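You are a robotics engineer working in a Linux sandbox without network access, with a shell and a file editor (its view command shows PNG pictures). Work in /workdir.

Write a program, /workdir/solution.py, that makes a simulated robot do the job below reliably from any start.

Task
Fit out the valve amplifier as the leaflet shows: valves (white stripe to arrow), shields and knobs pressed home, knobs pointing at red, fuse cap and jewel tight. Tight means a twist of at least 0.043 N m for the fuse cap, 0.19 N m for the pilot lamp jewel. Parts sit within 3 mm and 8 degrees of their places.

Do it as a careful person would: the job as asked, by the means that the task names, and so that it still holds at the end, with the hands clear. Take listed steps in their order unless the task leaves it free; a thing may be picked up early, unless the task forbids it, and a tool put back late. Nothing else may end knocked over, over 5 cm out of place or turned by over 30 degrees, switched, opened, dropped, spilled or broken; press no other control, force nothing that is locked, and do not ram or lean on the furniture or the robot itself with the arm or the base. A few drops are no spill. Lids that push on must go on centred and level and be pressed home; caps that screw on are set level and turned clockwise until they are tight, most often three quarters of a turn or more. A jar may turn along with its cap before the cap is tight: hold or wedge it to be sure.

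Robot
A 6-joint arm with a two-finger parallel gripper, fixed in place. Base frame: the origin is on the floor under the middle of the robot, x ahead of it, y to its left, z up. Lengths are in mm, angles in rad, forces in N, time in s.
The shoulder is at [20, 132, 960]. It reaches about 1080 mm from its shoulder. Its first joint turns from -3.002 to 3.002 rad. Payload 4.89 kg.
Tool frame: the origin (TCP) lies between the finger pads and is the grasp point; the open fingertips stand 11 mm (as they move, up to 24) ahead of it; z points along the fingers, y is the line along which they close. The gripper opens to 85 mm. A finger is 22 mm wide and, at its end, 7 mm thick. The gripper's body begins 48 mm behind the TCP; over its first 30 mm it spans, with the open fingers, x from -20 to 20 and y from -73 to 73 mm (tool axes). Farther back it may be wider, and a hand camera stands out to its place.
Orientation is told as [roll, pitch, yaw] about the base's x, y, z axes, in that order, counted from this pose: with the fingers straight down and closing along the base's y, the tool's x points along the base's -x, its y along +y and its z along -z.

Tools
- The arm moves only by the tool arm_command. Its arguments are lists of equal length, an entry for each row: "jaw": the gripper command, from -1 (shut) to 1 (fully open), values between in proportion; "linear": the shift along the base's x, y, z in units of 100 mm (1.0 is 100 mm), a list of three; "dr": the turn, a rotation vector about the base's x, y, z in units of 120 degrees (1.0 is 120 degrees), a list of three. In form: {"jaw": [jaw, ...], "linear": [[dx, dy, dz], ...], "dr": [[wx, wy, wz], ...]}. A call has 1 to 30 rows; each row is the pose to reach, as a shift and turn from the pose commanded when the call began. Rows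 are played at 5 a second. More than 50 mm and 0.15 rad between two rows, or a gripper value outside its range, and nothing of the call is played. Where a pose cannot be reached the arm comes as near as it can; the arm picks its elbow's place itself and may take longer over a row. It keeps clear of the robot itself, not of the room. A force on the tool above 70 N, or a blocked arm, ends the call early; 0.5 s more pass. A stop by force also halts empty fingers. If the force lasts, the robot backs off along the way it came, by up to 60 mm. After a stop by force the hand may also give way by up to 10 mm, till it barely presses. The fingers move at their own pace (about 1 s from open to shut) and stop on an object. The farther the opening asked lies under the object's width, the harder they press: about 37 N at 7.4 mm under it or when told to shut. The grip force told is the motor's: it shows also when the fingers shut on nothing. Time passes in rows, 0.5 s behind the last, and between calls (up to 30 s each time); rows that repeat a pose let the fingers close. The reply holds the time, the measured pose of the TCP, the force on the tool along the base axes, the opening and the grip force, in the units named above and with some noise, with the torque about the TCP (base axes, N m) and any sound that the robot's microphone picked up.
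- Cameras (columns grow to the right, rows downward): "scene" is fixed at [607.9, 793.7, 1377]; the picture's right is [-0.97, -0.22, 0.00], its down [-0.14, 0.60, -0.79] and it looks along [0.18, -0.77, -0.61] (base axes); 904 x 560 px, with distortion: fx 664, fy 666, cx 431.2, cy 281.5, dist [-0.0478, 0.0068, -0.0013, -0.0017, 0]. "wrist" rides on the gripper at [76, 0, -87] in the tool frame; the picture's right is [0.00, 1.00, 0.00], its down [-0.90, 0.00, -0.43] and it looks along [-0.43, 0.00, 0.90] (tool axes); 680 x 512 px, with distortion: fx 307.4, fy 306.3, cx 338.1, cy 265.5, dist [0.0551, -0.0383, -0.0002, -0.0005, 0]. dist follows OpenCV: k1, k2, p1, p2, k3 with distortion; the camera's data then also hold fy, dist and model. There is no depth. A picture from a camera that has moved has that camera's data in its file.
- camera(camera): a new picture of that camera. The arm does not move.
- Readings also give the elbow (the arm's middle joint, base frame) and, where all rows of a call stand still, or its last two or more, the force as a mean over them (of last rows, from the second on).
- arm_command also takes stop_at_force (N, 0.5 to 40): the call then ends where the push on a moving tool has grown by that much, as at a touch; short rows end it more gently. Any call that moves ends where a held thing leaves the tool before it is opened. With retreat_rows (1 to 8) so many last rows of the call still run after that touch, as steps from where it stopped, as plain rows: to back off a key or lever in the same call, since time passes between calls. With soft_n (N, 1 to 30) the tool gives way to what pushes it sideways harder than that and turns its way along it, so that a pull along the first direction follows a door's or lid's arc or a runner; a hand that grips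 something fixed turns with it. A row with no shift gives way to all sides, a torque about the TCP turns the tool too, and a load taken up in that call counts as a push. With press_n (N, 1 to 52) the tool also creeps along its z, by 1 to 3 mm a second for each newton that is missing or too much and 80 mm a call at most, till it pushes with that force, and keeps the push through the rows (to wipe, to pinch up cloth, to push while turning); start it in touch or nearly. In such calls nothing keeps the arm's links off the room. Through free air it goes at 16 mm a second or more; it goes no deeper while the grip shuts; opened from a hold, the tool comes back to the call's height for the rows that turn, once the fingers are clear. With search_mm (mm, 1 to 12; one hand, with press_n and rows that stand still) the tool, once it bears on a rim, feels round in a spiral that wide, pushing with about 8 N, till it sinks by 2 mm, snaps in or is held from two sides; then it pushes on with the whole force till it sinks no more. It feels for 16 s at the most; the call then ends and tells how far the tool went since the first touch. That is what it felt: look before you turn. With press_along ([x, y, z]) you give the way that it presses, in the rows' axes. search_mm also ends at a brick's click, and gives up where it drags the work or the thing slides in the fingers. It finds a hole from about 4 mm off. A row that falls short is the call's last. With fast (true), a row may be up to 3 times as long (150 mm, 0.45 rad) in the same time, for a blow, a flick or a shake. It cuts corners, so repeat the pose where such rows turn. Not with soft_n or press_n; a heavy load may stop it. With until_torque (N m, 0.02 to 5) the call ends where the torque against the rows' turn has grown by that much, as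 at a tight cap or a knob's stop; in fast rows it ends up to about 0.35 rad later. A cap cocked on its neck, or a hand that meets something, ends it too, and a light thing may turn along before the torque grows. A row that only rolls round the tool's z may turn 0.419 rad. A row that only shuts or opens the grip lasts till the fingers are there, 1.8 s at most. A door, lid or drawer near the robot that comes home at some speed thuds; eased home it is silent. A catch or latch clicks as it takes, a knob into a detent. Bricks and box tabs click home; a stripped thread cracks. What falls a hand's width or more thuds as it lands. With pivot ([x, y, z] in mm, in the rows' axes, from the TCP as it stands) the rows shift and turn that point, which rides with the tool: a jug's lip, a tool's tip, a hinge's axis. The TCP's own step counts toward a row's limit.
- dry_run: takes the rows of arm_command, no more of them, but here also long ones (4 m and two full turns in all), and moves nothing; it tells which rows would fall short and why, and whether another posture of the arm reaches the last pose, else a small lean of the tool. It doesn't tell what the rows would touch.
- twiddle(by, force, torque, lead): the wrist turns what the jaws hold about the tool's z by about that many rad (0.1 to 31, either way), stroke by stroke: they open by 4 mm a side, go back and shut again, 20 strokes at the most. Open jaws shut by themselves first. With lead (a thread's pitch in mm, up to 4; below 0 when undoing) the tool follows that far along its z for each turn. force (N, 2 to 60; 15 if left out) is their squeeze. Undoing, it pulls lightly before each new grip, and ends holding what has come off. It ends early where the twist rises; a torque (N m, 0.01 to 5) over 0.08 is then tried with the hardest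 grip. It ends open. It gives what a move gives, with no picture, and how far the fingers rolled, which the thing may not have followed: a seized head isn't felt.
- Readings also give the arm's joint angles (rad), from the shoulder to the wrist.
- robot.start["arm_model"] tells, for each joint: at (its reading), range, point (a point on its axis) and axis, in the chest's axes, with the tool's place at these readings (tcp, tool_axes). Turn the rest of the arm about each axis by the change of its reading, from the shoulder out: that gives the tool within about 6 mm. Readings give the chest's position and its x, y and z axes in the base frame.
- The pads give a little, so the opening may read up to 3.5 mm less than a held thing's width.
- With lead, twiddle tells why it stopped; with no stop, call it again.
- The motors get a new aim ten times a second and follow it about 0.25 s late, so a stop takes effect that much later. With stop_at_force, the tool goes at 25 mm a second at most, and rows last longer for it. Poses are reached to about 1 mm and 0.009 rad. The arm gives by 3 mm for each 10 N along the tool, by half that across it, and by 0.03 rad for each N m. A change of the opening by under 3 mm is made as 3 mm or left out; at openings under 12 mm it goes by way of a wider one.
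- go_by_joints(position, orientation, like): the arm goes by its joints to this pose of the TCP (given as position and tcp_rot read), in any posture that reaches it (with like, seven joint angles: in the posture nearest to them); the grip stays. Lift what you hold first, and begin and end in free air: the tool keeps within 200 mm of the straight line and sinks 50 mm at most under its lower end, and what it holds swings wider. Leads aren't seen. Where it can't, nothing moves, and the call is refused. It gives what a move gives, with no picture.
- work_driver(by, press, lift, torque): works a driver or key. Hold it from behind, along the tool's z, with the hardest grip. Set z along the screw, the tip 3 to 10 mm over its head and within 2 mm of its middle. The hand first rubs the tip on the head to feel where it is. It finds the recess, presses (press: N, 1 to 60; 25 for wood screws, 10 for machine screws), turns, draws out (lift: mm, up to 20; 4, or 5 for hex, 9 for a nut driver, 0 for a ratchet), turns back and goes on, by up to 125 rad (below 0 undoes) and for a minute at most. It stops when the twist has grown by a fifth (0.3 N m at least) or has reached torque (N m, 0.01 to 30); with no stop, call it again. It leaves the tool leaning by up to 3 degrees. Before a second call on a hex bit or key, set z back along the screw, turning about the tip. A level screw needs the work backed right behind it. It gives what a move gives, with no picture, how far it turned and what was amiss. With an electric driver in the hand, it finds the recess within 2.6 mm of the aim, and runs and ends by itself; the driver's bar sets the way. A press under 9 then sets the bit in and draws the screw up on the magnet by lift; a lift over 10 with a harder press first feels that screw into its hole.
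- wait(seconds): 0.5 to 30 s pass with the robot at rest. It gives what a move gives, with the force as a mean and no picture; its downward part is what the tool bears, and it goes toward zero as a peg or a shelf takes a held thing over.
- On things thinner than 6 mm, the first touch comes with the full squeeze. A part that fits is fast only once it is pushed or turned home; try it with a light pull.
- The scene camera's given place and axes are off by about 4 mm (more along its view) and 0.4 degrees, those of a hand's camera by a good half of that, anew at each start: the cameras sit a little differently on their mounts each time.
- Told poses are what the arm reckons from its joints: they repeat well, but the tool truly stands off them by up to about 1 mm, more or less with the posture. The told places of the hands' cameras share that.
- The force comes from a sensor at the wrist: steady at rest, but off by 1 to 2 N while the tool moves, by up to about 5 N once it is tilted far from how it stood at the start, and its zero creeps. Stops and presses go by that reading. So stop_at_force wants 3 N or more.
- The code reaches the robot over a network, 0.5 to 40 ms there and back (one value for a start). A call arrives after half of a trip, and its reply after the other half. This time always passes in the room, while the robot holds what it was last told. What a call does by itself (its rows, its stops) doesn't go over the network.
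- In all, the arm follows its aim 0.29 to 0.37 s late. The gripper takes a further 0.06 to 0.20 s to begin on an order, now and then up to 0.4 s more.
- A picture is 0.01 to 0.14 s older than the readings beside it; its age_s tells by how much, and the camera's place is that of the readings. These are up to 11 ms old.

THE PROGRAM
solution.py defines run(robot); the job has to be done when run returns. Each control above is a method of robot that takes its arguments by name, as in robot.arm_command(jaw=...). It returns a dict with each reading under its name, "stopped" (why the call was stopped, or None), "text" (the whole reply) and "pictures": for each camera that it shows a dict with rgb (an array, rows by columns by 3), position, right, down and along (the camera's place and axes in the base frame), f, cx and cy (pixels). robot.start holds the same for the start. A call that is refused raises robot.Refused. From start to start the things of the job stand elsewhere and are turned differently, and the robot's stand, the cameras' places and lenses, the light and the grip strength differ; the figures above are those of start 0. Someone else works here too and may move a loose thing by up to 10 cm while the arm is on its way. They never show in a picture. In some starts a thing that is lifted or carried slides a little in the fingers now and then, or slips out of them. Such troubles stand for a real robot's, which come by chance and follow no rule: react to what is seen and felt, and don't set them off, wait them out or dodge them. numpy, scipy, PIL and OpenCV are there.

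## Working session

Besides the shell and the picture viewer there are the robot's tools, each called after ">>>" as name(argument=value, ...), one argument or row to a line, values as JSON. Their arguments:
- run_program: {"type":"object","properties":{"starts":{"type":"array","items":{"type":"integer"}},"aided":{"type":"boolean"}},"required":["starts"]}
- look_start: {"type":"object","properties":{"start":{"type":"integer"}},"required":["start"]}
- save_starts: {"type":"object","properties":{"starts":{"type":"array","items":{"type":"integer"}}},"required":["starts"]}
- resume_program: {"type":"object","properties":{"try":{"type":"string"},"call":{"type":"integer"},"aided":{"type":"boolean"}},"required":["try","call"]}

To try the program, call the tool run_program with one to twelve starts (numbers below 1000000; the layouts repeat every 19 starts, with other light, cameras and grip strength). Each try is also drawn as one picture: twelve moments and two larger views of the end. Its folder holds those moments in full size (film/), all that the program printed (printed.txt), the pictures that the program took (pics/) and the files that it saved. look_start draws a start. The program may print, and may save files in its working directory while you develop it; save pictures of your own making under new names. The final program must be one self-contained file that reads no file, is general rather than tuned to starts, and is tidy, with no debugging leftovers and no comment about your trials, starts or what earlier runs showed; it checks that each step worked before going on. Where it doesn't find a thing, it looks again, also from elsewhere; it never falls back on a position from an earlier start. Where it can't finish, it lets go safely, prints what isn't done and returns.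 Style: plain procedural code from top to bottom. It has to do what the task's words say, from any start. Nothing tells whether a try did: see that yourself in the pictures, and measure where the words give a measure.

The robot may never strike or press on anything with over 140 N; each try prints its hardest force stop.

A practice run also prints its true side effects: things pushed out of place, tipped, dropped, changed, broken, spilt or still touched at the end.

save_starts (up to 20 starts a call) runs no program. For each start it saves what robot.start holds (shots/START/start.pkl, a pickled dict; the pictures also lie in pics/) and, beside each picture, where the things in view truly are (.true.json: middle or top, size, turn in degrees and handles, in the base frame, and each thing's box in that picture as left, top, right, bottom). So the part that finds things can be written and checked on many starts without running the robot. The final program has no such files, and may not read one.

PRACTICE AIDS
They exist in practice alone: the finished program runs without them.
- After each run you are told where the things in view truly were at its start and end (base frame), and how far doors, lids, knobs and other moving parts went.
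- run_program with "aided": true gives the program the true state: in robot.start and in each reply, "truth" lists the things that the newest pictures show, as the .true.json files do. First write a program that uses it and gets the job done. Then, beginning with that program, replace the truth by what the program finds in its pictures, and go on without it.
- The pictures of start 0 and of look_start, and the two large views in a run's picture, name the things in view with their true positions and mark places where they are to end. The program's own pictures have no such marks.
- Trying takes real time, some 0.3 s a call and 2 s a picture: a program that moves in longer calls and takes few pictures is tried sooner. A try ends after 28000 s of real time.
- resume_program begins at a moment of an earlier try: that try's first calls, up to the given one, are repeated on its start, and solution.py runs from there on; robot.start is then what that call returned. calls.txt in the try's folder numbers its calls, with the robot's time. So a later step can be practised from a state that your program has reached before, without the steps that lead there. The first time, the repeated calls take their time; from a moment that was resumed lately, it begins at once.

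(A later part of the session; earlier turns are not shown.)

>>> run_program(
  starts=[9,28],
  aided=true,
)

```text
start 9: the program ran to its end; ended at 106 s after 95 calls; force stops 0; side effects: none; picture: runs/007_start9/film.png
truly, at the start (base frame, mm): amplifier chassis middle [897.0, 35.0, 801.0], turned 81.0 degrees; mains fuse middle [620.0, 49.0, 760.0], turned -93.0 degrees; preamp valve middle [717.0, 195.0, 781.0], turned -70.0 degrees; preamp valve middle [702.0, 16.0, 781.0], turned -130.0 degrees; valve shield middle [661.0, -116.0, 773.0], turned -114.0 degrees; valve shield middle [680.0, -188.0, 773.0], turned -52.0 degrees; power valve middle [778.0, 304.0, 755.0], turned -30.0 degrees; power valve middle [707.0, 75.0, 790.0], turned -55.0 degrees; rectifier valve middle [712.0, 135.0, 797.0], turned -120.0 degrees; fuse cap middle [610.0, -34.0, 748.0], turned 85.0 degrees; pilot lamp jewel middle [725.0, -130.0, 748.0], turned -78.0 degrees; pointer knob middle [735.0, 381.0, 748.0], turned -93.0 degrees; pointer knob middle [621.0, 196.0, 748.0], turned 107.0 degrees; pointer knob middle [638.0, 128.0, 748.0], turned -101.0 degrees
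truly, at the end (base frame, mm): amplifier chassis middle [847.0, -30.0, 801.0], turned 87.0 degrees; mains fuse middle [620.0, 49.0, 760.0], turned -93.0 degrees; preamp valve middle [717.0, 195.0, 781.0], turned -70.0 degrees; preamp valve middle [702.0, 16.0, 781.0], turned -130.0 degrees; valve shield middle [661.0, -116.0, 773.0], turned -114.0 degrees; valve shield middle [680.0, -188.0, 773.0], turned -52.0 degrees; power valve middle [778.0, 304.0, 755.0], turned -30.0 degrees; power valve middle [707.0, 75.0, 790.0], turned -55.0 degrees; rectifier valve middle [712.0, 135.0, 797.0], turned -120.0 degrees; fuse cap middle [610.0, -34.0, 748.0], turned 85.0 degrees; pilot lamp jewel middle [911.0, 32.0, 806.0], turned 21.0 degrees; pointer knob middle [735.0, 381.0, 748.0], turned -93.0 degrees; pointer knob middle [621.0, 196.0, 748.0], turned 107.0 degrees; pointer knob middle [638.0, 128.0, 748.0], turned -101.0 degrees; leaflet middle [1158.0, 67.0, 963.0], turned -89.0 degrees; valve block middle [712.0, 135.0, 750.0], turned -95.0 degrees
 0.005, 0.071] [-5.8, -1.5, 4.1] [0.01, -0.06, 0.0] 20.1 
   TRUE pilot lamp jewel [911.0, 32.0, 807.0] 70.0 0 [798.0, 815.0] {}
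   [911.0, 31.5, 824.1] [0.007, -0.005, -1.053] [-0.9, 0.3, 0.9] [0.0, -0.06, -0.3] 19.5 stopped in row 10: the torque grew by the amount asked; the commanded pose is now the measured one
   TRUE pilot lamp jewel [911.0, 32.0, 807.0] 29.0 0 [798.0, 815.0] {}
still {} t 94.5 [911.0, 31.5, 824.1] [0.007, -0.005, -1.049] F [-0.9, 0.8, 0.8] T [0.01, -0.09, -0.24] op 19.1 44.0 mean force: [-1.04, 0.6, 0.9]
   [911.0, 31.5, 824.1] [0.007, -0.005, -1.049] [-0.9, 0.8, 0.8] [0.01, -0.09, -0.24] 19.1 mean force: [-1.04, 0.6, 0.9]
   [911.0, 31.5, 824.1] [0.007, -0.004, -1.087] [-1.4, -0.2, 0.4] [0.0, -0.2, 0.13] 19.5 mean force: [-1.34, 0.09, 0.5]
   TRUE pilot lamp jewel [911.0, 32.0, 807.0] 28.0 0 [798.0, 815.0] {}
   [911.0, 31.6, 824.1] [0.007, -0.003, -1.134] [-0.5, -0.2, -0.3] [0.01, -0.09, 0.25] 19.1 mean force: [-0.59, -0.29, -0.07]
   TRUE pilot lamp jewel [911.0, 32.0, 807.0] 27.0 0 [798.0, 815.0] {}
   [911.0, 31.6, 824.1] [0.007, -0.003, -1.18] [-0.5, -1.0, 0.2] [0.14, -0.11, 0.29] 19.1 mean force: [-0.41, -0.88, 0.18]
   TRUE pilot lamp jewel [911.0, 32.0, 807.0] 25.0 0 [798.0, 815.0] {}
   [911.0, 31.6, 824.1] [0.009, -0.005, -1.231] [-1.4, -0.1, 0.5] [-0.02, -0.21, 0.32] 19.1 mean force: [-1.01, -0.26, 0.24]
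   TRUE pilot lamp jewel [911.0, 32.0, 807.0] 22.0 0 [798.0, 815.0] {}
   [910.9, 31.6, 824.1] [0.01, -0.005, -1.28] [-0.8, -1.0, 0.4] [0.09, -0.06, 0.41] 19.1 mean force: [-0.71, -0.69, 0.42]
   TRUE pilot lamp jewel [911.0, 32.0, 806.0] 21.0 0 [798.0, 815.0] {}
   [910.9, 31.7, 824.1] [0.01, -0.005, -1.33] [-0.6, -0.5, 0.1] [0.02, -0.06, 0.38] 19.1 mean force: [-0.52, -0.38, -0.06]
   TRUE pilot lamp jewel [911.0, 32.0, 806.0] 21.0 0 [798.0, 815.0] {}
   [910.9, 31.6, 824.1] [0.01, -0.003, -1.38] [-2.6, 1.9, 0.4] [0.01, -0.14, 0.37] 19.5 mean force: [-2.08, 0.91, 0.19]
   TRUE pilot lamp jewel [911.0, 32.0, 806.0] 21.0 0 [798.0, 815.0] {}
   [910.9, 31.4, 824.1] [0.012, -0.006, -1.428] [-0.2, -0.4, 0.5] [-0.07, -0.05, 0.33] 19.5 mean force: [-0.31, 0.03, 0.6]
   TRUE pilot lamp jewel [911.0, 32.0, 806.0] 21.0 0 [798.0, 815.0] {}
grip 30 t 105.0 op 30.4 0.1 F [-0.4, 0.3, 0.9] T [-0.06, -0.07, -0.01] [910.9, 31.4, 824.2] mean force: [-0.27, 0.12, 0.65]
move t 106.0 p [910.6  31.5 884.1] err [-0.3  0.1  0. ] [ 0.001  0.    -0.012] F [-0.6, -0.4, 0.0] T [0.06, -0.08, 0.0] op 30.4 0.1 None real 1.1
clock 3968.1090121269226

start 28: the program ran to its end; ended at 125 s after 95 calls; force stops 0; side effects: none; picture: runs/007_start28/film.png
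truly, at the start (base frame, mm): amplifier chassis middle [897.0, 35.0, 801.0], turned 81.0 degrees; mains fuse middle [620.0, 49.0, 760.0], turned -93.0 degrees; preamp valve middle [717.0, 195.0, 781.0], turned -70.0 degrees; preamp valve middle [702.0, 16.0, 781.0], turned -130.0 degrees; valve shield middle [661.0, -116.0, 773.0], turned -114.0 degrees; valve shield middle [680.0, -188.0, 773.0], turned -52.0 degrees; power valve middle [778.0, 304.0, 755.0], turned -30.0 degrees; power valve middle [707.0, 75.0, 790.0], turned -55.0 degrees; rectifier valve middle [712.0, 135.0, 797.0], turned -120.0 degrees; fuse cap middle [610.0, -34.0, 748.0], turned 85.0 degrees; pilot lamp jewel middle [725.0, -130.0, 748.0], turned -78.0 degrees; pointer knob middle [735.0, 381.0, 748.0], turned -93.0 degrees; pointer knob middle [621.0, 196.0, 748.0], turned 107.0 degrees; pointer knob middle [638.0, 128.0, 748.0], turned -101.0 degrees; fuse block middle [620.0, 49.0, 748.0], turned -93.0 degrees
truly, at the end (base frame, mm): amplifier chassis middle [848.0, -30.0, 801.0], turned 87.0 degrees; mains fuse middle [620.0, 49.0, 760.0], turned -93.0 degrees; preamp valve middle [717.0, 195.0, 781.0], turned -70.0 degrees; preamp valve middle [702.0, 16.0, 781.0], turned -130.0 degrees; valve shield middle [661.0, -116.0, 773.0], turned -114.0 degrees; valve shield middle [680.0, -188.0, 773.0], turned -52.0 degrees; power valve middle [778.0, 304.0, 755.0], turned -30.0 degrees; power valve middle [707.0, 75.0, 790.0], turned -55.0 degrees; rectifier valve middle [712.0, 135.0, 797.0], turned -120.0 degrees; fuse cap middle [610.0, -34.0, 748.0], turned 85.0 degrees; pilot lamp jewel middle [911.0, 32.0, 806.0], turned 21.0 degrees; pointer knob middle [735.0, 381.0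, 748.0], turned -93.0 degrees; pointer knob middle [621.0, 196.0, 748.0], turned 107.0 degrees; pointer knob middle [638.0, 128.0, 748.0], turned -101.0 degrees; leaflet middle [1158.0, 67.0, 963.0], turned -89.0 degrees; valve block middle [712.0, 135.0, 750.0], turned -95.0 degrees
0.111] [2.3, -3.3, 4.8] [-0.26, -0.05, 0.04] 19.4 
   TRUE pilot lamp jewel [911.0, 32.0, 807.0] 59.0 0 [798.0, 815.0] {}
   [912.3, 32.0, 821.7] [-0.002, -0.007, -0.396] [-0.6, -0.4, 1.4] [-0.01, 0.02, -0.06] 19.4 stopped in row 5: the torque grew by the amount asked; the commanded pose is now the measured one
   TRUE pilot lamp jewel [911.0, 32.0, 807.0] 28.0 0 [798.0, 815.0] {}
still {} t 112.3 [912.3, 32.0, 821.7] [-0.002, -0.007, -0.391] F [-1.0, 0.5, 0.9] T [0.0, 0.08, -0.02] op 19.4 39.4 mean force: [-0.81, 0.41, 0.68]
   [912.3, 32.0, 821.7] [-0.002, -0.007, -0.391] [-1.0, 0.5, 0.9] [0.0, 0.08, -0.02] 19.4 mean force: [-0.81, 0.41, 0.68]
   [912.3, 32.0, 821.6] [0.0, -0.007, -0.427] [-0.6, 0.4, -0.5] [-0.09, -0.05, 0.36] 19.4 mean force: [-0.55, 0.05, -0.05]
   TRUE pilot lamp jewel [911.0, 32.0, 807.0] 26.0 0 [798.0, 815.0] {}
   [912.3, 31.9, 821.7] [-0.001, -0.007, -0.478] [0.0, 0.3, 0.1] [-0.08, 0.01, 0.35] 19.4 mean force: [-0.22, 0.11, -0.04]
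   TRUE pilot lamp jewel [911.0, 32.0, 807.0] 24.0 0 [798.0, 815.0] {}
   [912.3, 31.8, 821.7] [0.001, -0.007, -0.527] [0.2, -0.6, 0.2] [0.05, 0.03, 0.32] 19.4 mean force: [-0.13, -0.3, -0.05]
   TRUE pilot lamp jewel [911.0, 32.0, 807.0] 21.0 0 [798.0, 815.0] {}
   [912.2, 31.7, 821.7] [0.0, -0.007, -0.578] [-0.1, 0.0, -0.2] [-0.14, -0.01, 0.41] 19.4 mean force: [0.0, 0.1, -0.26]
   TRUE pilot lamp jewel [911.0, 32.0, 806.0] 21.0 0 [798.0, 815.0] {}
   [912.2, 31.6, 821.7] [0.0, -0.007, -0.628] [-0.1, -0.1, -0.4] [-0.08, -0.01, 0.38] 19.8 mean force: [-0.17, -0.06, -0.07]
   TRUE pilot lamp jewel [911.0, 32.0, 806.0] 21.0 0 [798.0, 815.0] {}
   [912.3, 31.4, 821.8] [-0.002, -0.007, -0.681] [-0.1, -0.8, 0.1] [-0.08, -0.09, 0.35] 19.8 mean force: [-0.51, -0.83, -0.22]
   TRUE pilot lamp jewel [911.0, 32.0, 806.0] 21.0 0 [798.0, 815.0] {}
   [912.7, 31.2, 821.8] [-0.007, -0.007, -0.726] [-1.6, -1.9, 0.0] [-0.11, 0.03, 0.32] 20.1 mean force: [-1.59, -1.74, -0.12]
   TRUE pilot lamp jewel [911.0, 32.0, 806.0] 21.0 0 [798.0, 815.0] {}
   [912.3, 31.3, 821.7] [-0.003, -0.009, -0.782] [-2.8, -1.5, 0.2] [-0.1, 0.02, 0.25] 20.1 mean force: [-1.82, -1.97, -0.12]
   TRUE pilot lamp jewel [911.0, 32.0, 806.0] 21.0 0 [798.0, 815.0] {}
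grip 30 t 123.7 op 30.0 0.2 F [0.3, 0.4, 0.2] T [-0.06, 0.04, 0.0] [913.2, 31.7, 821.5] mean force: [-0.5, 0.15, 0.19]
move t 124.7 p [913.4  31.9 881.8] err [1.1 0.6 0.1] [-0.001  0.    -0.009] F [0.2, 0.6, -0.6] T [-0.06, 0.02, 0.01] op 30.0 0.1 None real 1.2
clock 3998.7851107120514
```

```bash
cd /workdir; ls runs; grep clock runs/00[78]*/printed.txt; grep -v "^move.*None real" runs/007*/printed.txt | cut -c1-250 | head -90
```

```text
002_start4
003_start4
004_start4
005_start4
006_start4
007_start28
007_start9
runs/007_start28/printed.txt:clock 3812.3148109912872
runs/007_start28/printed.txt:clock 3998.7851107120514
runs/007_start9/printed.txt:clock 3809.801971912384
runs/007_start9/printed.txt:clock 3968.1090121269226
runs/007_start28/printed.txt:clock 3812.3148109912872
runs/007_start28/printed.txt:  CH [897.0, 35.0, 801.0] 81.0 0 [740.0, 862.0]
runs/007_start28/printed.txt:grip 0 t 9.0 op 47.9 38.6 F [5.4, -0.6, -0.6] T [-0.17, -0.34, 0.05] [829.4, 35.5, 824.1] mean force: [3.27, 0.05, -0.04]
runs/007_start28/printed.txt:   [823.4, 36.1, 824.2] [-0.011, -0.005, 1.412] [31.4, -5.5, -6.3] [0.2, 0.01, -0.41] 47.9 
runs/007_start28/printed.txt:  CH [892.0, 35.0, 801.0] 81.0 0 [740.0, 862.0]
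runs/007_start28/printed.txt:   [809.2, 37.6, 824.6] [-0.009, -0.003, 1.405] [32.8, -2.7, -9.2] [-0.36, -0.05, 0.06] 47.9 
runs/007_start28/printed.txt:  CH [877.0, 36.0, 801.0] 80.0 0 [740.0, 862.0]
runs/007_start28/printed.txt:   [795.5, 39.5, 825.0] [-0.01, -0.004, 1.398] [30.2, -5.1, -0.5] [0.19, 0.36, -0.52] 47.9 
runs/007_start28/printed.txt:  CH [864.0, 38.0, 801.0] 80.0 0 [740.0, 862.0]
runs/007_start28/printed.txt:   [795.5, 39.5, 825.0] [-0.01, -0.004, 1.398] [17.1, -3.0, -0.6] [-0.13, 0.32, -0.51] 47.9 
runs/007_start28/printed.txt:grip 60 t 16.0 op 59.7 0.0 F [0.4, 0.1, 0.4] T [0.0, 0.02, -0.02] [795.6, 39.4, 825.0] mean force: [0.84, 0.25, -0.07]
runs/007_start28/printed.txt:  CH [864.0, 38.0, 801.0] 80.0 0 [740.0, 862.0]
runs/007_start28/printed.txt:grip 0 t 24.0 op 68.0 38.4 F [-0.4, -1.0, 0.1] T [0.95, -0.18, 0.61] [793.2, 29.9, 821.2] mean force: [-0.07, 0.23, 0.07]
runs/007_start28/printed.txt:   [789.0, 13.5, 821.0] [0.01, 0.001, -0.145] [4.0, 33.9, 0.6] [-0.23, 0.5, 0.48] 68.0 
runs/007_start28/printed.txt:  CH [859.0, 24.0, 801.0] 82.0 0 [740.0, 862.0]
runs/007_start28/printed.txt:   [783.7, -14.8, 820.8] [0.009, 0.004, -0.133] [1.7, 35.0, 0.1] [-0.16, -0.02, 1.07] 68.8 
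runs/007_start28/printed.txt:  CH [854.0, -1.0, 801.0] 85.0 0 [740.0, 862.0]
runs/007_start28/printed.txt:   [778.9, -44.1, 820.2] [0.01, 0.001, -0.129] [2.0, 35.8, -0.2] [-0.08, -0.08, 1.3] 69.2 
runs/007_start28/printed.txt:  CH [849.0, -28.0, 801.0] 87.0 0 [740.0, 862.0]
runs/007_start28/printed.txt:   [778.4, -45.3, 820.1] [0.01, 0.003, -0.133] [0.7, 26.4, 0.2] [-1.08, 0.49, 0.94] 69.5 
runs/007_start28/printed.txt:grip 85 t 32.4 op 85.1 0.8 F [0.3, 5.7, -2.4] T [-0.1, 0.1, 0.09] [778.5, -52.8, 820.0] mean force: [-0.04, 10.77, -2.53]
runs/007_start28/printed.txt:  CH [848.0, -30.0, 801.0] 87.0 0 [740.0, 862.0]
runs/007_start28/printed.txt:grip 0 t 39.2 op 19.8 38.6 F [0.0, 0.6, 0.2] T [-0.07, -0.01, 0.0] [725.7, -130.1, 765.4] mean force: [0.1, 0.32, 0.08]
runs/007_start28/printed.txt:   TRUE pilot lamp jewel [724.0, -130.0, 913.0] -78.0 0 [905.0, 922.0] {}
runs/007_start28/printed.txt:   TRUE pilot lamp jewel [912.0, 31.0, 818.0] 22.0 0 [810.0, 827.0] {}
runs/007_start28/printed.txt:e [ 0.01960924 -0.42923762  0.        ]
runs/007_start28/printed.txt:e [-0.38039076  0.07076238  0.1       ]
runs/007_start28/printed.txt:e [-0.48039076 -0.02923762  0.1       ]
runs/007_start28/printed.txt:still {'press_n': 6, 'search_mm': 3} t 67.4 [910.6, 34.3, 824.7] [0.005, -0.005, 1.795] F [-5.3, 0.5, 5.7] T [-0.01, 0.11, -0.04] op 19.4 38.9 mean force: [0.97, -0.04, 4.59] | the tool went since the first touch: [-0.1, 
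runs/007_start28/printed.txt:   TRUE pilot lamp jewel [911.0, 32.0, 808.0] 15.0 0 [800.0, 817.0] {}
runs/007_start28/printed.txt:   [912.7, 32.5, 824.4] [0.003, -0.003, 0.117] [2.6, -3.5, 3.8] [-0.2, -0.09, 0.02] 19.4 
runs/007_start28/printed.txt:   TRUE pilot lamp jewel [911.0, 32.0, 808.0] -82.0 0 [800.0, 817.0] {}
runs/007_start28/printed.txt:   [911.0, 30.5, 824.3] [0.005, -0.009, -1.564] [-1.2, -7.3, 4.8] [-0.12, 0.21, 0.01] 19.4 
runs/007_start28/printed.txt:   TRUE pilot lamp jewel [911.0, 32.0, 808.0] -179.0 0 [799.0, 816.0] {}
runs/007_start28/printed.txt:still {'press_n': 1} t 74.8 [911.1, 30.6, 824.3] [0.003, -0.009, -1.565] F [-2.1, -8.5, 1.2] T [-0.13, 0.19, -0.01] op 19.4 39.2 mean force: [-2.11, -8.35, 1.92]
runs/007_start28/printed.txt:grip 30 t 76.5 op 30.0 0.2 F [0.3, -0.2, -0.1] T [0.02, 0.03, 0.0] [911.1, 30.5, 824.3] mean force: [0.43, -0.18, -0.06]
runs/007_start28/printed.txt:   [911.5, 34.4, 824.2] [0.005, -0.005, 1.789] [0.1, 0.0, -0.5] [0.0, -0.01, 0.02] 30.0 
runs/007_start28/printed.txt:grip 0 t 80.2 op 19.8 38.6 F [-2.5, 0.1, -0.3] T [-0.08, 0.1, -0.02] [911.0, 34.5, 824.1] mean force: [-1.79, 0.0, -0.3]
runs/007_start28/printed.txt:   [912.8, 32.5, 823.7] [0.002, -0.005, 0.113] [2.1, -4.1, 4.6] [-0.02, 0.05, 0.03] 19.8 
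runs/007_start28/printed.txt:   TRUE pilot lamp jewel [911.0, 32.0, 808.0] 86.0 0 [799.0, 816.0] {}
runs/007_start28/printed.txt:   [911.1, 30.7, 823.4] [0.003, -0.009, -1.562] [-3.1, -6.9, 3.2] [-0.19, -0.03, 0.02] 19.8 
runs/007_start28/printed.txt:   TRUE pilot lamp jewel [911.0, 32.0, 807.0] -9.0 0 [799.0, 816.0] {}
runs/007_start28/printed.txt:still {'press_n': 1} t 87.7 [911.1, 30.7, 823.5] [0.001, -0.009, -1.564] F [-4.0, -8.1, 1.8] T [-0.22, 0.05, 0.02] op 19.8 38.8 mean force: [-3.66, -7.54, 2.11]
runs/007_start28/printed.txt:grip 30 t 89.4 op 30.4 0.1 F [0.1, 0.6, -0.3] T [-0.06, -0.01, 0.0] [911.1, 30.7, 823.4] mean force: [0.03, 0.46, -0.37]
runs/007_start28/printed.txt:   [911.5, 34.5, 822.4] [0.005, -0.004, 1.793] [-0.2, -0.1, -0.4] [0.02, -0.03, -0.01] 30.4 
runs/007_start28/printed.txt:grip 0 t 93.4 op 20.1 39.2 F [-3.5, -0.3, 0.1] T [-0.02, -0.01, -0.02] [910.7, 34.4, 822.4] mean force: [-2.15, -0.23, -0.07]
runs/007_start28/printed.txt:   [912.8, 32.6, 822.0] [0.004, -0.005, 0.117] [2.0, -3.6, 4.5] [-0.08, 0.07, 0.04] 20.1 
runs/007_start28/printed.txt:   TRUE pilot lamp jewel [911.0, 32.0, 807.0] -105.0 0 [799.0, 816.0] {}
runs/007_start28/printed.txt:   [910.9, 30.8, 821.9] [0.005, -0.01, -1.565] [-2.5, -6.3, 5.0] [-0.16, 0.04, 0.03] 20.1 
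runs/007_start28/printed.txt:   TRUE pilot lamp jewel [911.0, 32.0, 807.0] 159.0 0 [798.0, 815.0] {}
runs/007_start28/printed.txt:still {'press_n': 1} t 100.9 [910.9, 30.8, 821.9] [0.005, -0.01, -1.565] F [-3.3, -5.2, 1.8] T [-0.12, -0.03, 0.04] op 20.1 38.9 mean force: [-3.3, -5.38, 2.5]
runs/007_start28/printed.txt:grip 30 t 102.4 op 30.0 0.1 F [-0.2, 0.6, -0.5] T [-0.08, -0.05, 0.02] [910.9, 30.8, 821.9] mean force: [-0.3, 0.45, -0.28]
runs/007_start28/printed.txt:   [911.5, 34.3, 821.3] [0.005, 0.0, 1.792] [0.3, 0.0, 0.0] [0.0, 0.01, 0.01] 30.0 
runs/007_start28/printed.txt:grip 0 t 106.3 op 19.8 38.8 F [-2.8, 0.0, 0.2] T [-0.06, 0.01, 0.02] [910.9, 34.3, 821.4] mean force: [-1.73, -0.15, 0.2]
runs/007_start28/printed.txt:   [912.9, 32.6, 821.6] [0.0, -0.005, 0.111] [2.3, -3.3, 4.8] [-0.26, -0.05, 0.04] 19.4 
runs/007_start28/printed.txt:   TRUE pilot lamp jewel [911.0, 32.0, 807.0] 59.0 0 [798.0, 815.0] {}
runs/007_start28/printed.txt:   [912.3, 32.0, 821.7] [-0.002, -0.007, -0.396] [-0.6, -0.4, 1.4] [-0.01, 0.02, -0.06] 19.4 stopped in row 5: the torque grew by the amount asked; the commanded pose is now the measured one
runs/007_start28/printed.txt:   TRUE pilot lamp jewel [911.0, 32.0, 807.0] 28.0 0 [798.0, 815.0] {}
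runs/007_start28/printed.txt:still {} t 112.3 [912.3, 32.0, 821.7] [-0.002, -0.007, -0.391] F [-1.0, 0.5, 0.9] T [0.0, 0.08, -0.02] op 19.4 39.4 mean force: [-0.81, 0.41, 0.68]
runs/007_start28/printed.txt:   [912.3, 32.0, 821.7] [-0.002, -0.007, -0.391] [-1.0, 0.5, 0.9] [0.0, 0.08, -0.02] 19.4 mean force: [-0.81, 0.41, 0.68]
runs/007_start28/printed.txt:   [912.3, 32.0, 821.6] [0.0, -0.007, -0.427] [-0.6, 0.4, -0.5] [-0.09, -0.05, 0.36] 19.4 mean force: [-0.55, 0.05, -0.05]
runs/007_start28/printed.txt:   TRUE pilot lamp jewel [911.0, 32.0, 807.0] 26.0 0 [798.0, 815.0] {}
runs/007_start28/printed.txt:   [912.3, 31.9, 821.7] [-0.001, -0.007, -0.478] [0.0, 0.3, 0.1] [-0.08, 0.01, 0.35] 19.4 mean force: [-0.22, 0.11, -0.04]
runs/007_start28/printed.txt:   TRUE pilot lamp jewel [911.0, 32.0, 807.0] 24.0 0 [798.0, 815.0] {}
runs/007_start28/printed.txt:   [912.3, 31.8, 821.7] [0.001, -0.007, -0.527] [0.2, -0.6, 0.2] [0.05, 0.03, 0.32] 19.4 mean force: [-0.13, -0.3, -0.05]
runs/007_start28/printed.txt:   TRUE pilot lamp jewel [911.0, 32.0, 807.0] 21.0 0 [798.0, 815.0] {}
runs/007_start28/printed.txt:   [912.2, 31.7, 821.7] [0.0, -0.007, -0.578] [-0.1, 0.0, -0.2] [-0.14, -0.01, 0.41] 19.4 mean force: [0.0, 0.1, -0.26]
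runs/007_start28/printed.txt:   TRUE pilot lamp jewel [911.0, 32.0, 806.0] 21.0 0 [798.0, 815.0] {}
runs/007_start28/printed.txt:   [912.2, 31.6, 821.7] [0.0, -0.007, -0.628] [-0.1, -0.1, -0.4] [-0.08, -0.01, 0.38] 19.8 mean force: [-0.17, -0.06, -0.07]
runs/007_start28/printed.txt:   TRUE pilot lamp jewel [911.0, 32.0, 806.0] 21.0 0 [798.0, 815.0] {}
runs/007_start28/printed.txt:   [912.3, 31.4, 821.8] [-0.002, -0.007, -0.681] [-0.1, -0.8, 0.1] [-0.08, -0.09, 0.35] 19.8 mean force: [-0.51, -0.83, -0.22]
runs/007_start28/printed.txt:   TRUE pilot lamp jewel [911.0, 32.0, 806.0] 21.0 0 [798.0, 815.0] {}
runs/007_start28/printed.txt:   [912.7, 31.2, 821.8] [-0.007, -0.007, -0.726] [-1.6, -1.9, 0.0] [-0.11, 0.03, 0.32] 20.1 mean force: [-1.59, -1.74, -0.12]
runs/007_start28/printed.txt:   TRUE pilot lamp jewel [911.0, 32.0, 806.0] 21.0 0 [798.0, 815.0] {}
runs/007_start28/printed.txt:   [912.3, 31.3, 821.7] [-0.003, -0.009, -0.782] [-2.8, -1.5, 0.2] [-0.1, 0.02, 0.25] 20.1 mean force: [-1.82, -1.97, -0.12]
runs/007_start28/printed.txt:   TRUE pilot lamp jewel [911.0, 32.0, 806.0] 21.0 0 [798.0, 815.0] {}
runs/007_start28/printed.txt:grip 30 t 123.7 op 30.0 0.2 F [0.3, 0.4, 0.2] T [-0.06, 0.04, 0.0] [913.2, 31.7, 821.5] mean force: [-0.5, 0.15, 0.19]
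runs/007_start28/printed.txt:clock 3998.7851107120514
runs/007_start9/printed.txt:clock 3809.801971912384
runs/007_start9/printed.txt:  CH [897.0, 35.0, 801.0] 81.0 0 [740.0, 862.0]
runs/007_start9/printed.txt:grip 0 t 8.7 op 47.9 43.5 F [5.2, -1.3, 0.7] T [0.03, 0.27, 0.07] [829.7, 35.5, 824.4] mean force: [3.39, -0.84, 0.71]
runs/007_start9/printed.txt:   [823.2, 36.1, 824.2] [-0.011, -0.002, 1.412] [28.6, -3.6, 0.8] [-0.13, 0.42, 0.02] 47.9 
runs/007_start9/printed.txt:  CH [891.0, 35.0, 801.0] 81.0 0 [740.0, 862.0]
runs/007_start9/printed.txt:   [809.8, 37.9, 824.7] [-0.011, -0.002, 1.403] [29.4, -5.9, -2.3] [0.06, -0.14, -0.66] 47.9 
runs/007_start9/printed.txt:  CH [878.0, 36.0, 801.0] 80.0 0 [740.0, 862.0]
runs/007_start9/printed.txt:   [796.0, 39.5, 825.1] [-0.011, -0.002, 1.398] [30.4, -5.0, 0.3] [-0.06, -0.51, -0.57] 47.9 
runs/007_start9/printed.txt:  CH [864.0, 38.0, 801.0] 80.0 0 [740.0, 862.0]
runs/007_start9/printed.txt:   [795.6, 39.6, 825.1] [-0.011, -0.002, 1.398] [13.3, -4.9, 0.2] [0.1, -0.92, -0.45] 47.9 
runs/007_start9/printed.txt:grip 60 t 15.1 op 59.7 0.0 F [-0.1, -0.6, 0.4] T [0.07, -0.02, 0.0] [795.6, 39.5, 825.2] mean force: [-0.04, -0.35, 0.28]
runs/007_start9/printed.txt:  CH [863.0, 38.0, 801.0] 80.0 0 [740.0, 862.0]
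```

```bash
cd /workdir && ls && ls dev v runs && cat dev/base.py && cat dev/cam.py && cat dev/mont.py && cat dev/log.sh
```

```text
dev
pics
runs
shots
solution.py
start0
v
dev:
ba0.py
base.py
c4.npy
cam.py
log.sh
m1.py
m2.py
mont.py

runs:
002_start4
003_start4
004_start4
005_start4
006_start4
007_start28
007_start9

v:
a.png
b.png
c.png
g0.png
g1.png
g2.png
g3.png
g4.png
import time, pickle
import numpy as np
import cv2
from scipy.spatial.transform import Rotation as Rot
DOWN = np.diag([-1.0, 1.0, -1.0])
def rz(a): return Rot.from_rotvec([0,0,a]).as_matrix()
def ry(a): return Rot.from_rotvec([0,a,0]).as_matrix()
def rx(a): return Rot.from_rotvec([a,0,0]).as_matrix()
def pose_of(r):
    return np.array(r['position'],float), Rot.from_euler('xyz', r['tcp_rot']).as_matrix() @ DOWN
S={}
def init(robot):
    S['r']=robot; S['last']=robot.start; S['jaw']=1.0; S['n']=0
    S['p'],S['R']=pose_of(robot.start)
def move(p,R=None,jaw=None,step=40,hold=0,verbose=True,**kw):
    p=np.array(p,float)
    if R is None: R=S['R']
    if jaw is not None: S['jaw']=jaw
    while True:
        d=p-S['p']; w=Rot.from_matrix(R@S['R'].T).as_rotvec()
        n=max(1,int(np.ceil(max(np.linalg.norm(d)/step,np.linalg.norm(w)/0.14))))
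        m=min(n,30-hold)
        f=[(i+1)/n for i in range(m)]+[m/n]*hold
        t0=time.time()
        r=S['r'].arm_command(jaw=[S['jaw']]*len(f),linear=[list(d*a/100) for a in f],dr=[list(w*a/np.radians(120)) for a in f],**kw)
        S['last']=r
        S['p']=S['p']+d*m/n; S['R']=Rot.from_rotvec(w*m/n).as_matrix()@S['R']
        pm,Rm=pose_of(r)
        if verbose: print('move t',r['t'],'p',pm,'err',np.round(pm-S['p'],1),np.round(Rot.from_matrix(Rm@S['R'].T).as_rotvec(),3),'F',r['force'],'T',r['torque'],'op',r['opening'],r['gripper_force'],r['stopped'],'real',round(time.time()-t0,1))
        if 'short' in r['text'] or kw or r['stopped']: print('   TEXT', extra(r))
        if r['stopped'] or kw or 'short' in r['text']:
            S['p'],S['R']=pm,Rm
            return r
        if m==n: return r
def snap(name='wrist',tag=''):
    t0=time.time()
    r=S['r'].camera(camera=name)
    pic=dict(r['pictures'][name]); pic['tcp'],pic['R']=pose_of(r if 'position' in r else S['last']); pic['truth']=r.get('truth')
    pic['opening']=S['last']['opening']
    pickle.dump(pic,open(f"s{S['n']:03d}{tag}.pkl",'wb')); S['n']+=1
    return pic
def look(target,dist,yaw,lean=0.0):
    "camera at dist from target; lean 0 = camera axis vertical"
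    R=rz(yaw)@ry(0.445-lean)@DOWN
    along=R@np.array([-0.43,0,0.903])
    p=np.array(target,float)-along*dist-R@np.array([76,0,-87.])
    move(p,R,hold=1)
    return snap()
def ik(p,R):
    W=np.array(p,float)-242*R[:,2]-[60,0,960]
    rho=np.hypot(W[0],W[1])
    q1=np.arctan2(W[1],W[0])-np.arcsin(134/rho)
    u=np.array([np.cos(q1),np.sin(q1),0]); v=np.array([-u[1],u[0],0])
    a=np.cross(v,R[:,2]); s=np.linalg.norm(a); a/=s
    q5=np.arctan2(s,R[:,2]@v)
    J=W+100*a; r,z=J@u,J[2]; d=np.hypot(r,z)
    q6=np.arctan2(np.cross(a,R[:,0])@R[:,2],a@R[:,0])
    c=(d*d-425**2-392**2)/(2*425*392)
    q3=np.arccos(np.clip(c,-1,1)); q2=np.arctan2(r,z)-np.arctan2(392*np.sin(q3),425+392*np.cos(q3))
    q4=q2+q3-np.arctan2(a[2],-a@u)
    return np.array([q1,q2,q3,q4,q5,q6]),817-d

def extra(r):
    skip=('t:','position','tcp_rot','force:','torque:','opening','gripper_force','joint','elbow','chest')
    return ' | '.join(l for l in r['text'].split('\n') if not l.startswith(skip))
def truth(name,r=None):
    return [t for t in (r or S['last'])['truth'] if name in t['name']]
def jaw_of(w): return w/85*2-1
def grip(w):
    S['jaw']=jaw_of(w)
    r=S['r'].arm_command(jaw=[S['jaw']],linear=[[0,0,0]],dr=[[0,0,0]]); S['last']=r
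    print('grip',w,'t',r['t'],'op',r['opening'],r['gripper_force'],'F',r['force'],'T',r['torque'],r['position'],extra(r))
    return r
def rel(d,**kw): return move(S['p']+np.array(d,float),**kw)
def fine(p,R=None):
    r=move(p,R,hold=1)
    pm,Rm=pose_of(r)
    return r
def still(n,**kw):
    r=S['r'].arm_command(jaw=[S['jaw']]*n,linear=[[0,0,0]]*n,dr=[[0,0,0]]*n,**kw); S['last']=r
    print('still',kw,'t',r['t'],r['position'],r['tcp_rot'],'F',r['force'],'T',r['torque'],'op',r['opening'],r['gripper_force'],extra(r))
    if kw: S['p'],S['R']=pose_of(r)
    return r
def show(name,near=None):
    tr=S['r'].camera(camera='wrist')['truth']
    for t in tr:
        if name in t['name'] and np.hypot(*(np.array(t['centre'][:2])-(S['p'][:2] if near is None else near)))<(30 if 'chas' not in name else 999): print('   TRUE',t['name'],t['centre'],t['yaw'],t['tilt'],t['foot_top_z'],{k:v for k,v in t.items() if k not in ('name','centre','yaw','tilt','foot_top_z','box','size')})
CY=np.radians(-87.05); Rc=rz(CY); O=np.array([810.8,227,796.])
def Y(d): return rz(np.radians(d))@DOWN
def sync(): S['p'],S['R']=pose_of(S['last'])
def pick(xy,z,yaw,w,up=930,sq=0):
    S['jaw']=jaw_of(w+16)
    move([*xy,up],Y(yaw)); move([*xy,z+45],hold=1); snap(); move([*xy,z],hold=1); snap(); grip(sq); 
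    move([*xy,up],hold=1); snap()
import numpy as np, cv2, pickle, glob
from scipy.spatial.transform import Rotation as Rot
from scipy.optimize import least_squares
from mont import mont
def rz(a): return Rot.from_rotvec([0,0,a]).as_matrix()
def L(f): return pickle.load(open(f,'rb'))
def frame(pic,c=None):
    A=np.array([pic['right'],pic['down'],pic['along']],float).T
    p=np.array(pic['position'],float)
    if c is not None:
        p=p+A@c[:3]; A=A@Rot.from_rotvec(c[3:6]).as_matrix()
    return p,A
def project(pic,P,c=None):
    p,A=frame(pic,c)
    X=(np.asarray(P,float)-p)@A
    x=X[...,0]/X[...,2]; y=X[...,1]/X[...,2]
    k1,k2,p1,p2,k3=pic['dist']; r=x*x+y*y
    f,fy,cx,cy=pic['f'],pic['fy'],pic['cx'],pic['cy']
    if c is not None and len(c)>6:
        f+=c[6]; fy+=c[7]; cx+=c[8]; cy+=c[9]; k1+=c[10]; k2+=c[11]
    g=1+k1*r+k2*r*r+k3*r**3
    u=(x*g+2*p1*x*y+p2*(r+2*x*x))*f+cx; v=(y*g+p1*(r+2*y*y)+2*p2*x*y)*fy+cy
    bad=(X[...,2]<5)|(r>2.4)
    return np.stack([np.where(bad,-999,u),np.where(bad,-999,v)],-1)
def sample(pic,P,c=None):
    uv=project(pic,P,c).astype(np.float32)
    return cv2.remap(pic['rgb'],uv[...,0],uv[...,1],cv2.INTER_CUBIC)
def grid(o,ex,ey,xr,yr,res):
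    xs=np.arange(xr[0],xr[1]+1e-6,res); ys=np.arange(yr[1],yr[0]-1e-6,-res)
    return np.array(o,float)+xs[None,:,None]*np.array(ex,float)+ys[:,None,None]*np.array(ey,float)
def ruled(im,xr,yr,res,step=10,lab=20):
    im=np.ascontiguousarray(im[:,:,::-1]); ov=im.copy()
    for x in np.arange(np.ceil(xr[0]/step)*step,xr[1],step):
        u=int(round((x-xr[0])/res)); cv2.line(ov,(u,0),(u,9999),(255,255,0),1)
    for y in np.arange(np.ceil(yr[0]/step)*step,yr[1],step):
        v=int(round((yr[1]-y)/res)); cv2.line(ov,(0,v),(9999,v),(255,255,0),1)
    im=cv2.addWeighted(im,0.78,ov,0.22,0)
    for x in np.arange(np.ceil(xr[0]/lab)*lab,xr[1],lab): cv2.putText(im,f'{x:.0f}',(int((x-xr[0])/res)-8,im.shape[0]-4),0,0.4,(0,255,255),1)
    for y in np.arange(np.ceil(yr[0]/lab)*lab,yr[1],lab): cv2.putText(im,f'{y:.0f}',(0,int((yr[1]-y)/res)+4),0,0.4,(0,255,255),1)
    return im
import sys,cv2,numpy as np,pickle
def load(f):
    if f.endswith('.pkl'): return pickle.load(open(f,'rb'))['rgb'][:,:,::-1].copy()
    return cv2.imread(f)
def mont(ims,cols,out,scale=1.0,labels=None):
    ims=[cv2.resize(i,None,fx=scale,fy=scale,interpolation=cv2.INTER_CUBIC if scale>1 else cv2.INTER_AREA) for i in ims]
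    h=max(i.shape[0] for i in ims); w=max(i.shape[1] for i in ims)
    rows=(len(ims)+cols-1)//cols
    M=np.zeros((rows*h,cols*w,3),np.uint8)
    for k,i in enumerate(ims):
        if i.ndim==2: i=cv2.cvtColor(i,cv2.COLOR_GRAY2BGR)
        i=np.ascontiguousarray(i)
        if labels: cv2.putText(i,str(labels[k]),(4,16),0,0.5,(0,255,255),1)
        M[k//cols*h:k//cols*h+i.shape[0],k%cols*w:k%cols*w+i.shape[1]]=i
    cv2.imwrite(out,M)
if __name__=='__main__':
    out,cols,scale=sys.argv[1],int(sys.argv[2]),float(sys.argv[3])
    fs=sys.argv[4:]
    mont([load(f) for f in fs],cols,out,scale,[f.split('/')[-1] for f in fs])
R=$(ls -d /workdir/runs/* | tail -1); echo $R; grep -v "^move.*None real" $R/printed.txt | sed 's/the force on the tool changed by as much as was asked; the commanded pose now lies on the row.s line, as far along as the tool got//' | grep -v "TEXT stopped in row [0-9]*: $" | cut -c1-${2:-330} | head -${1:-125}
```

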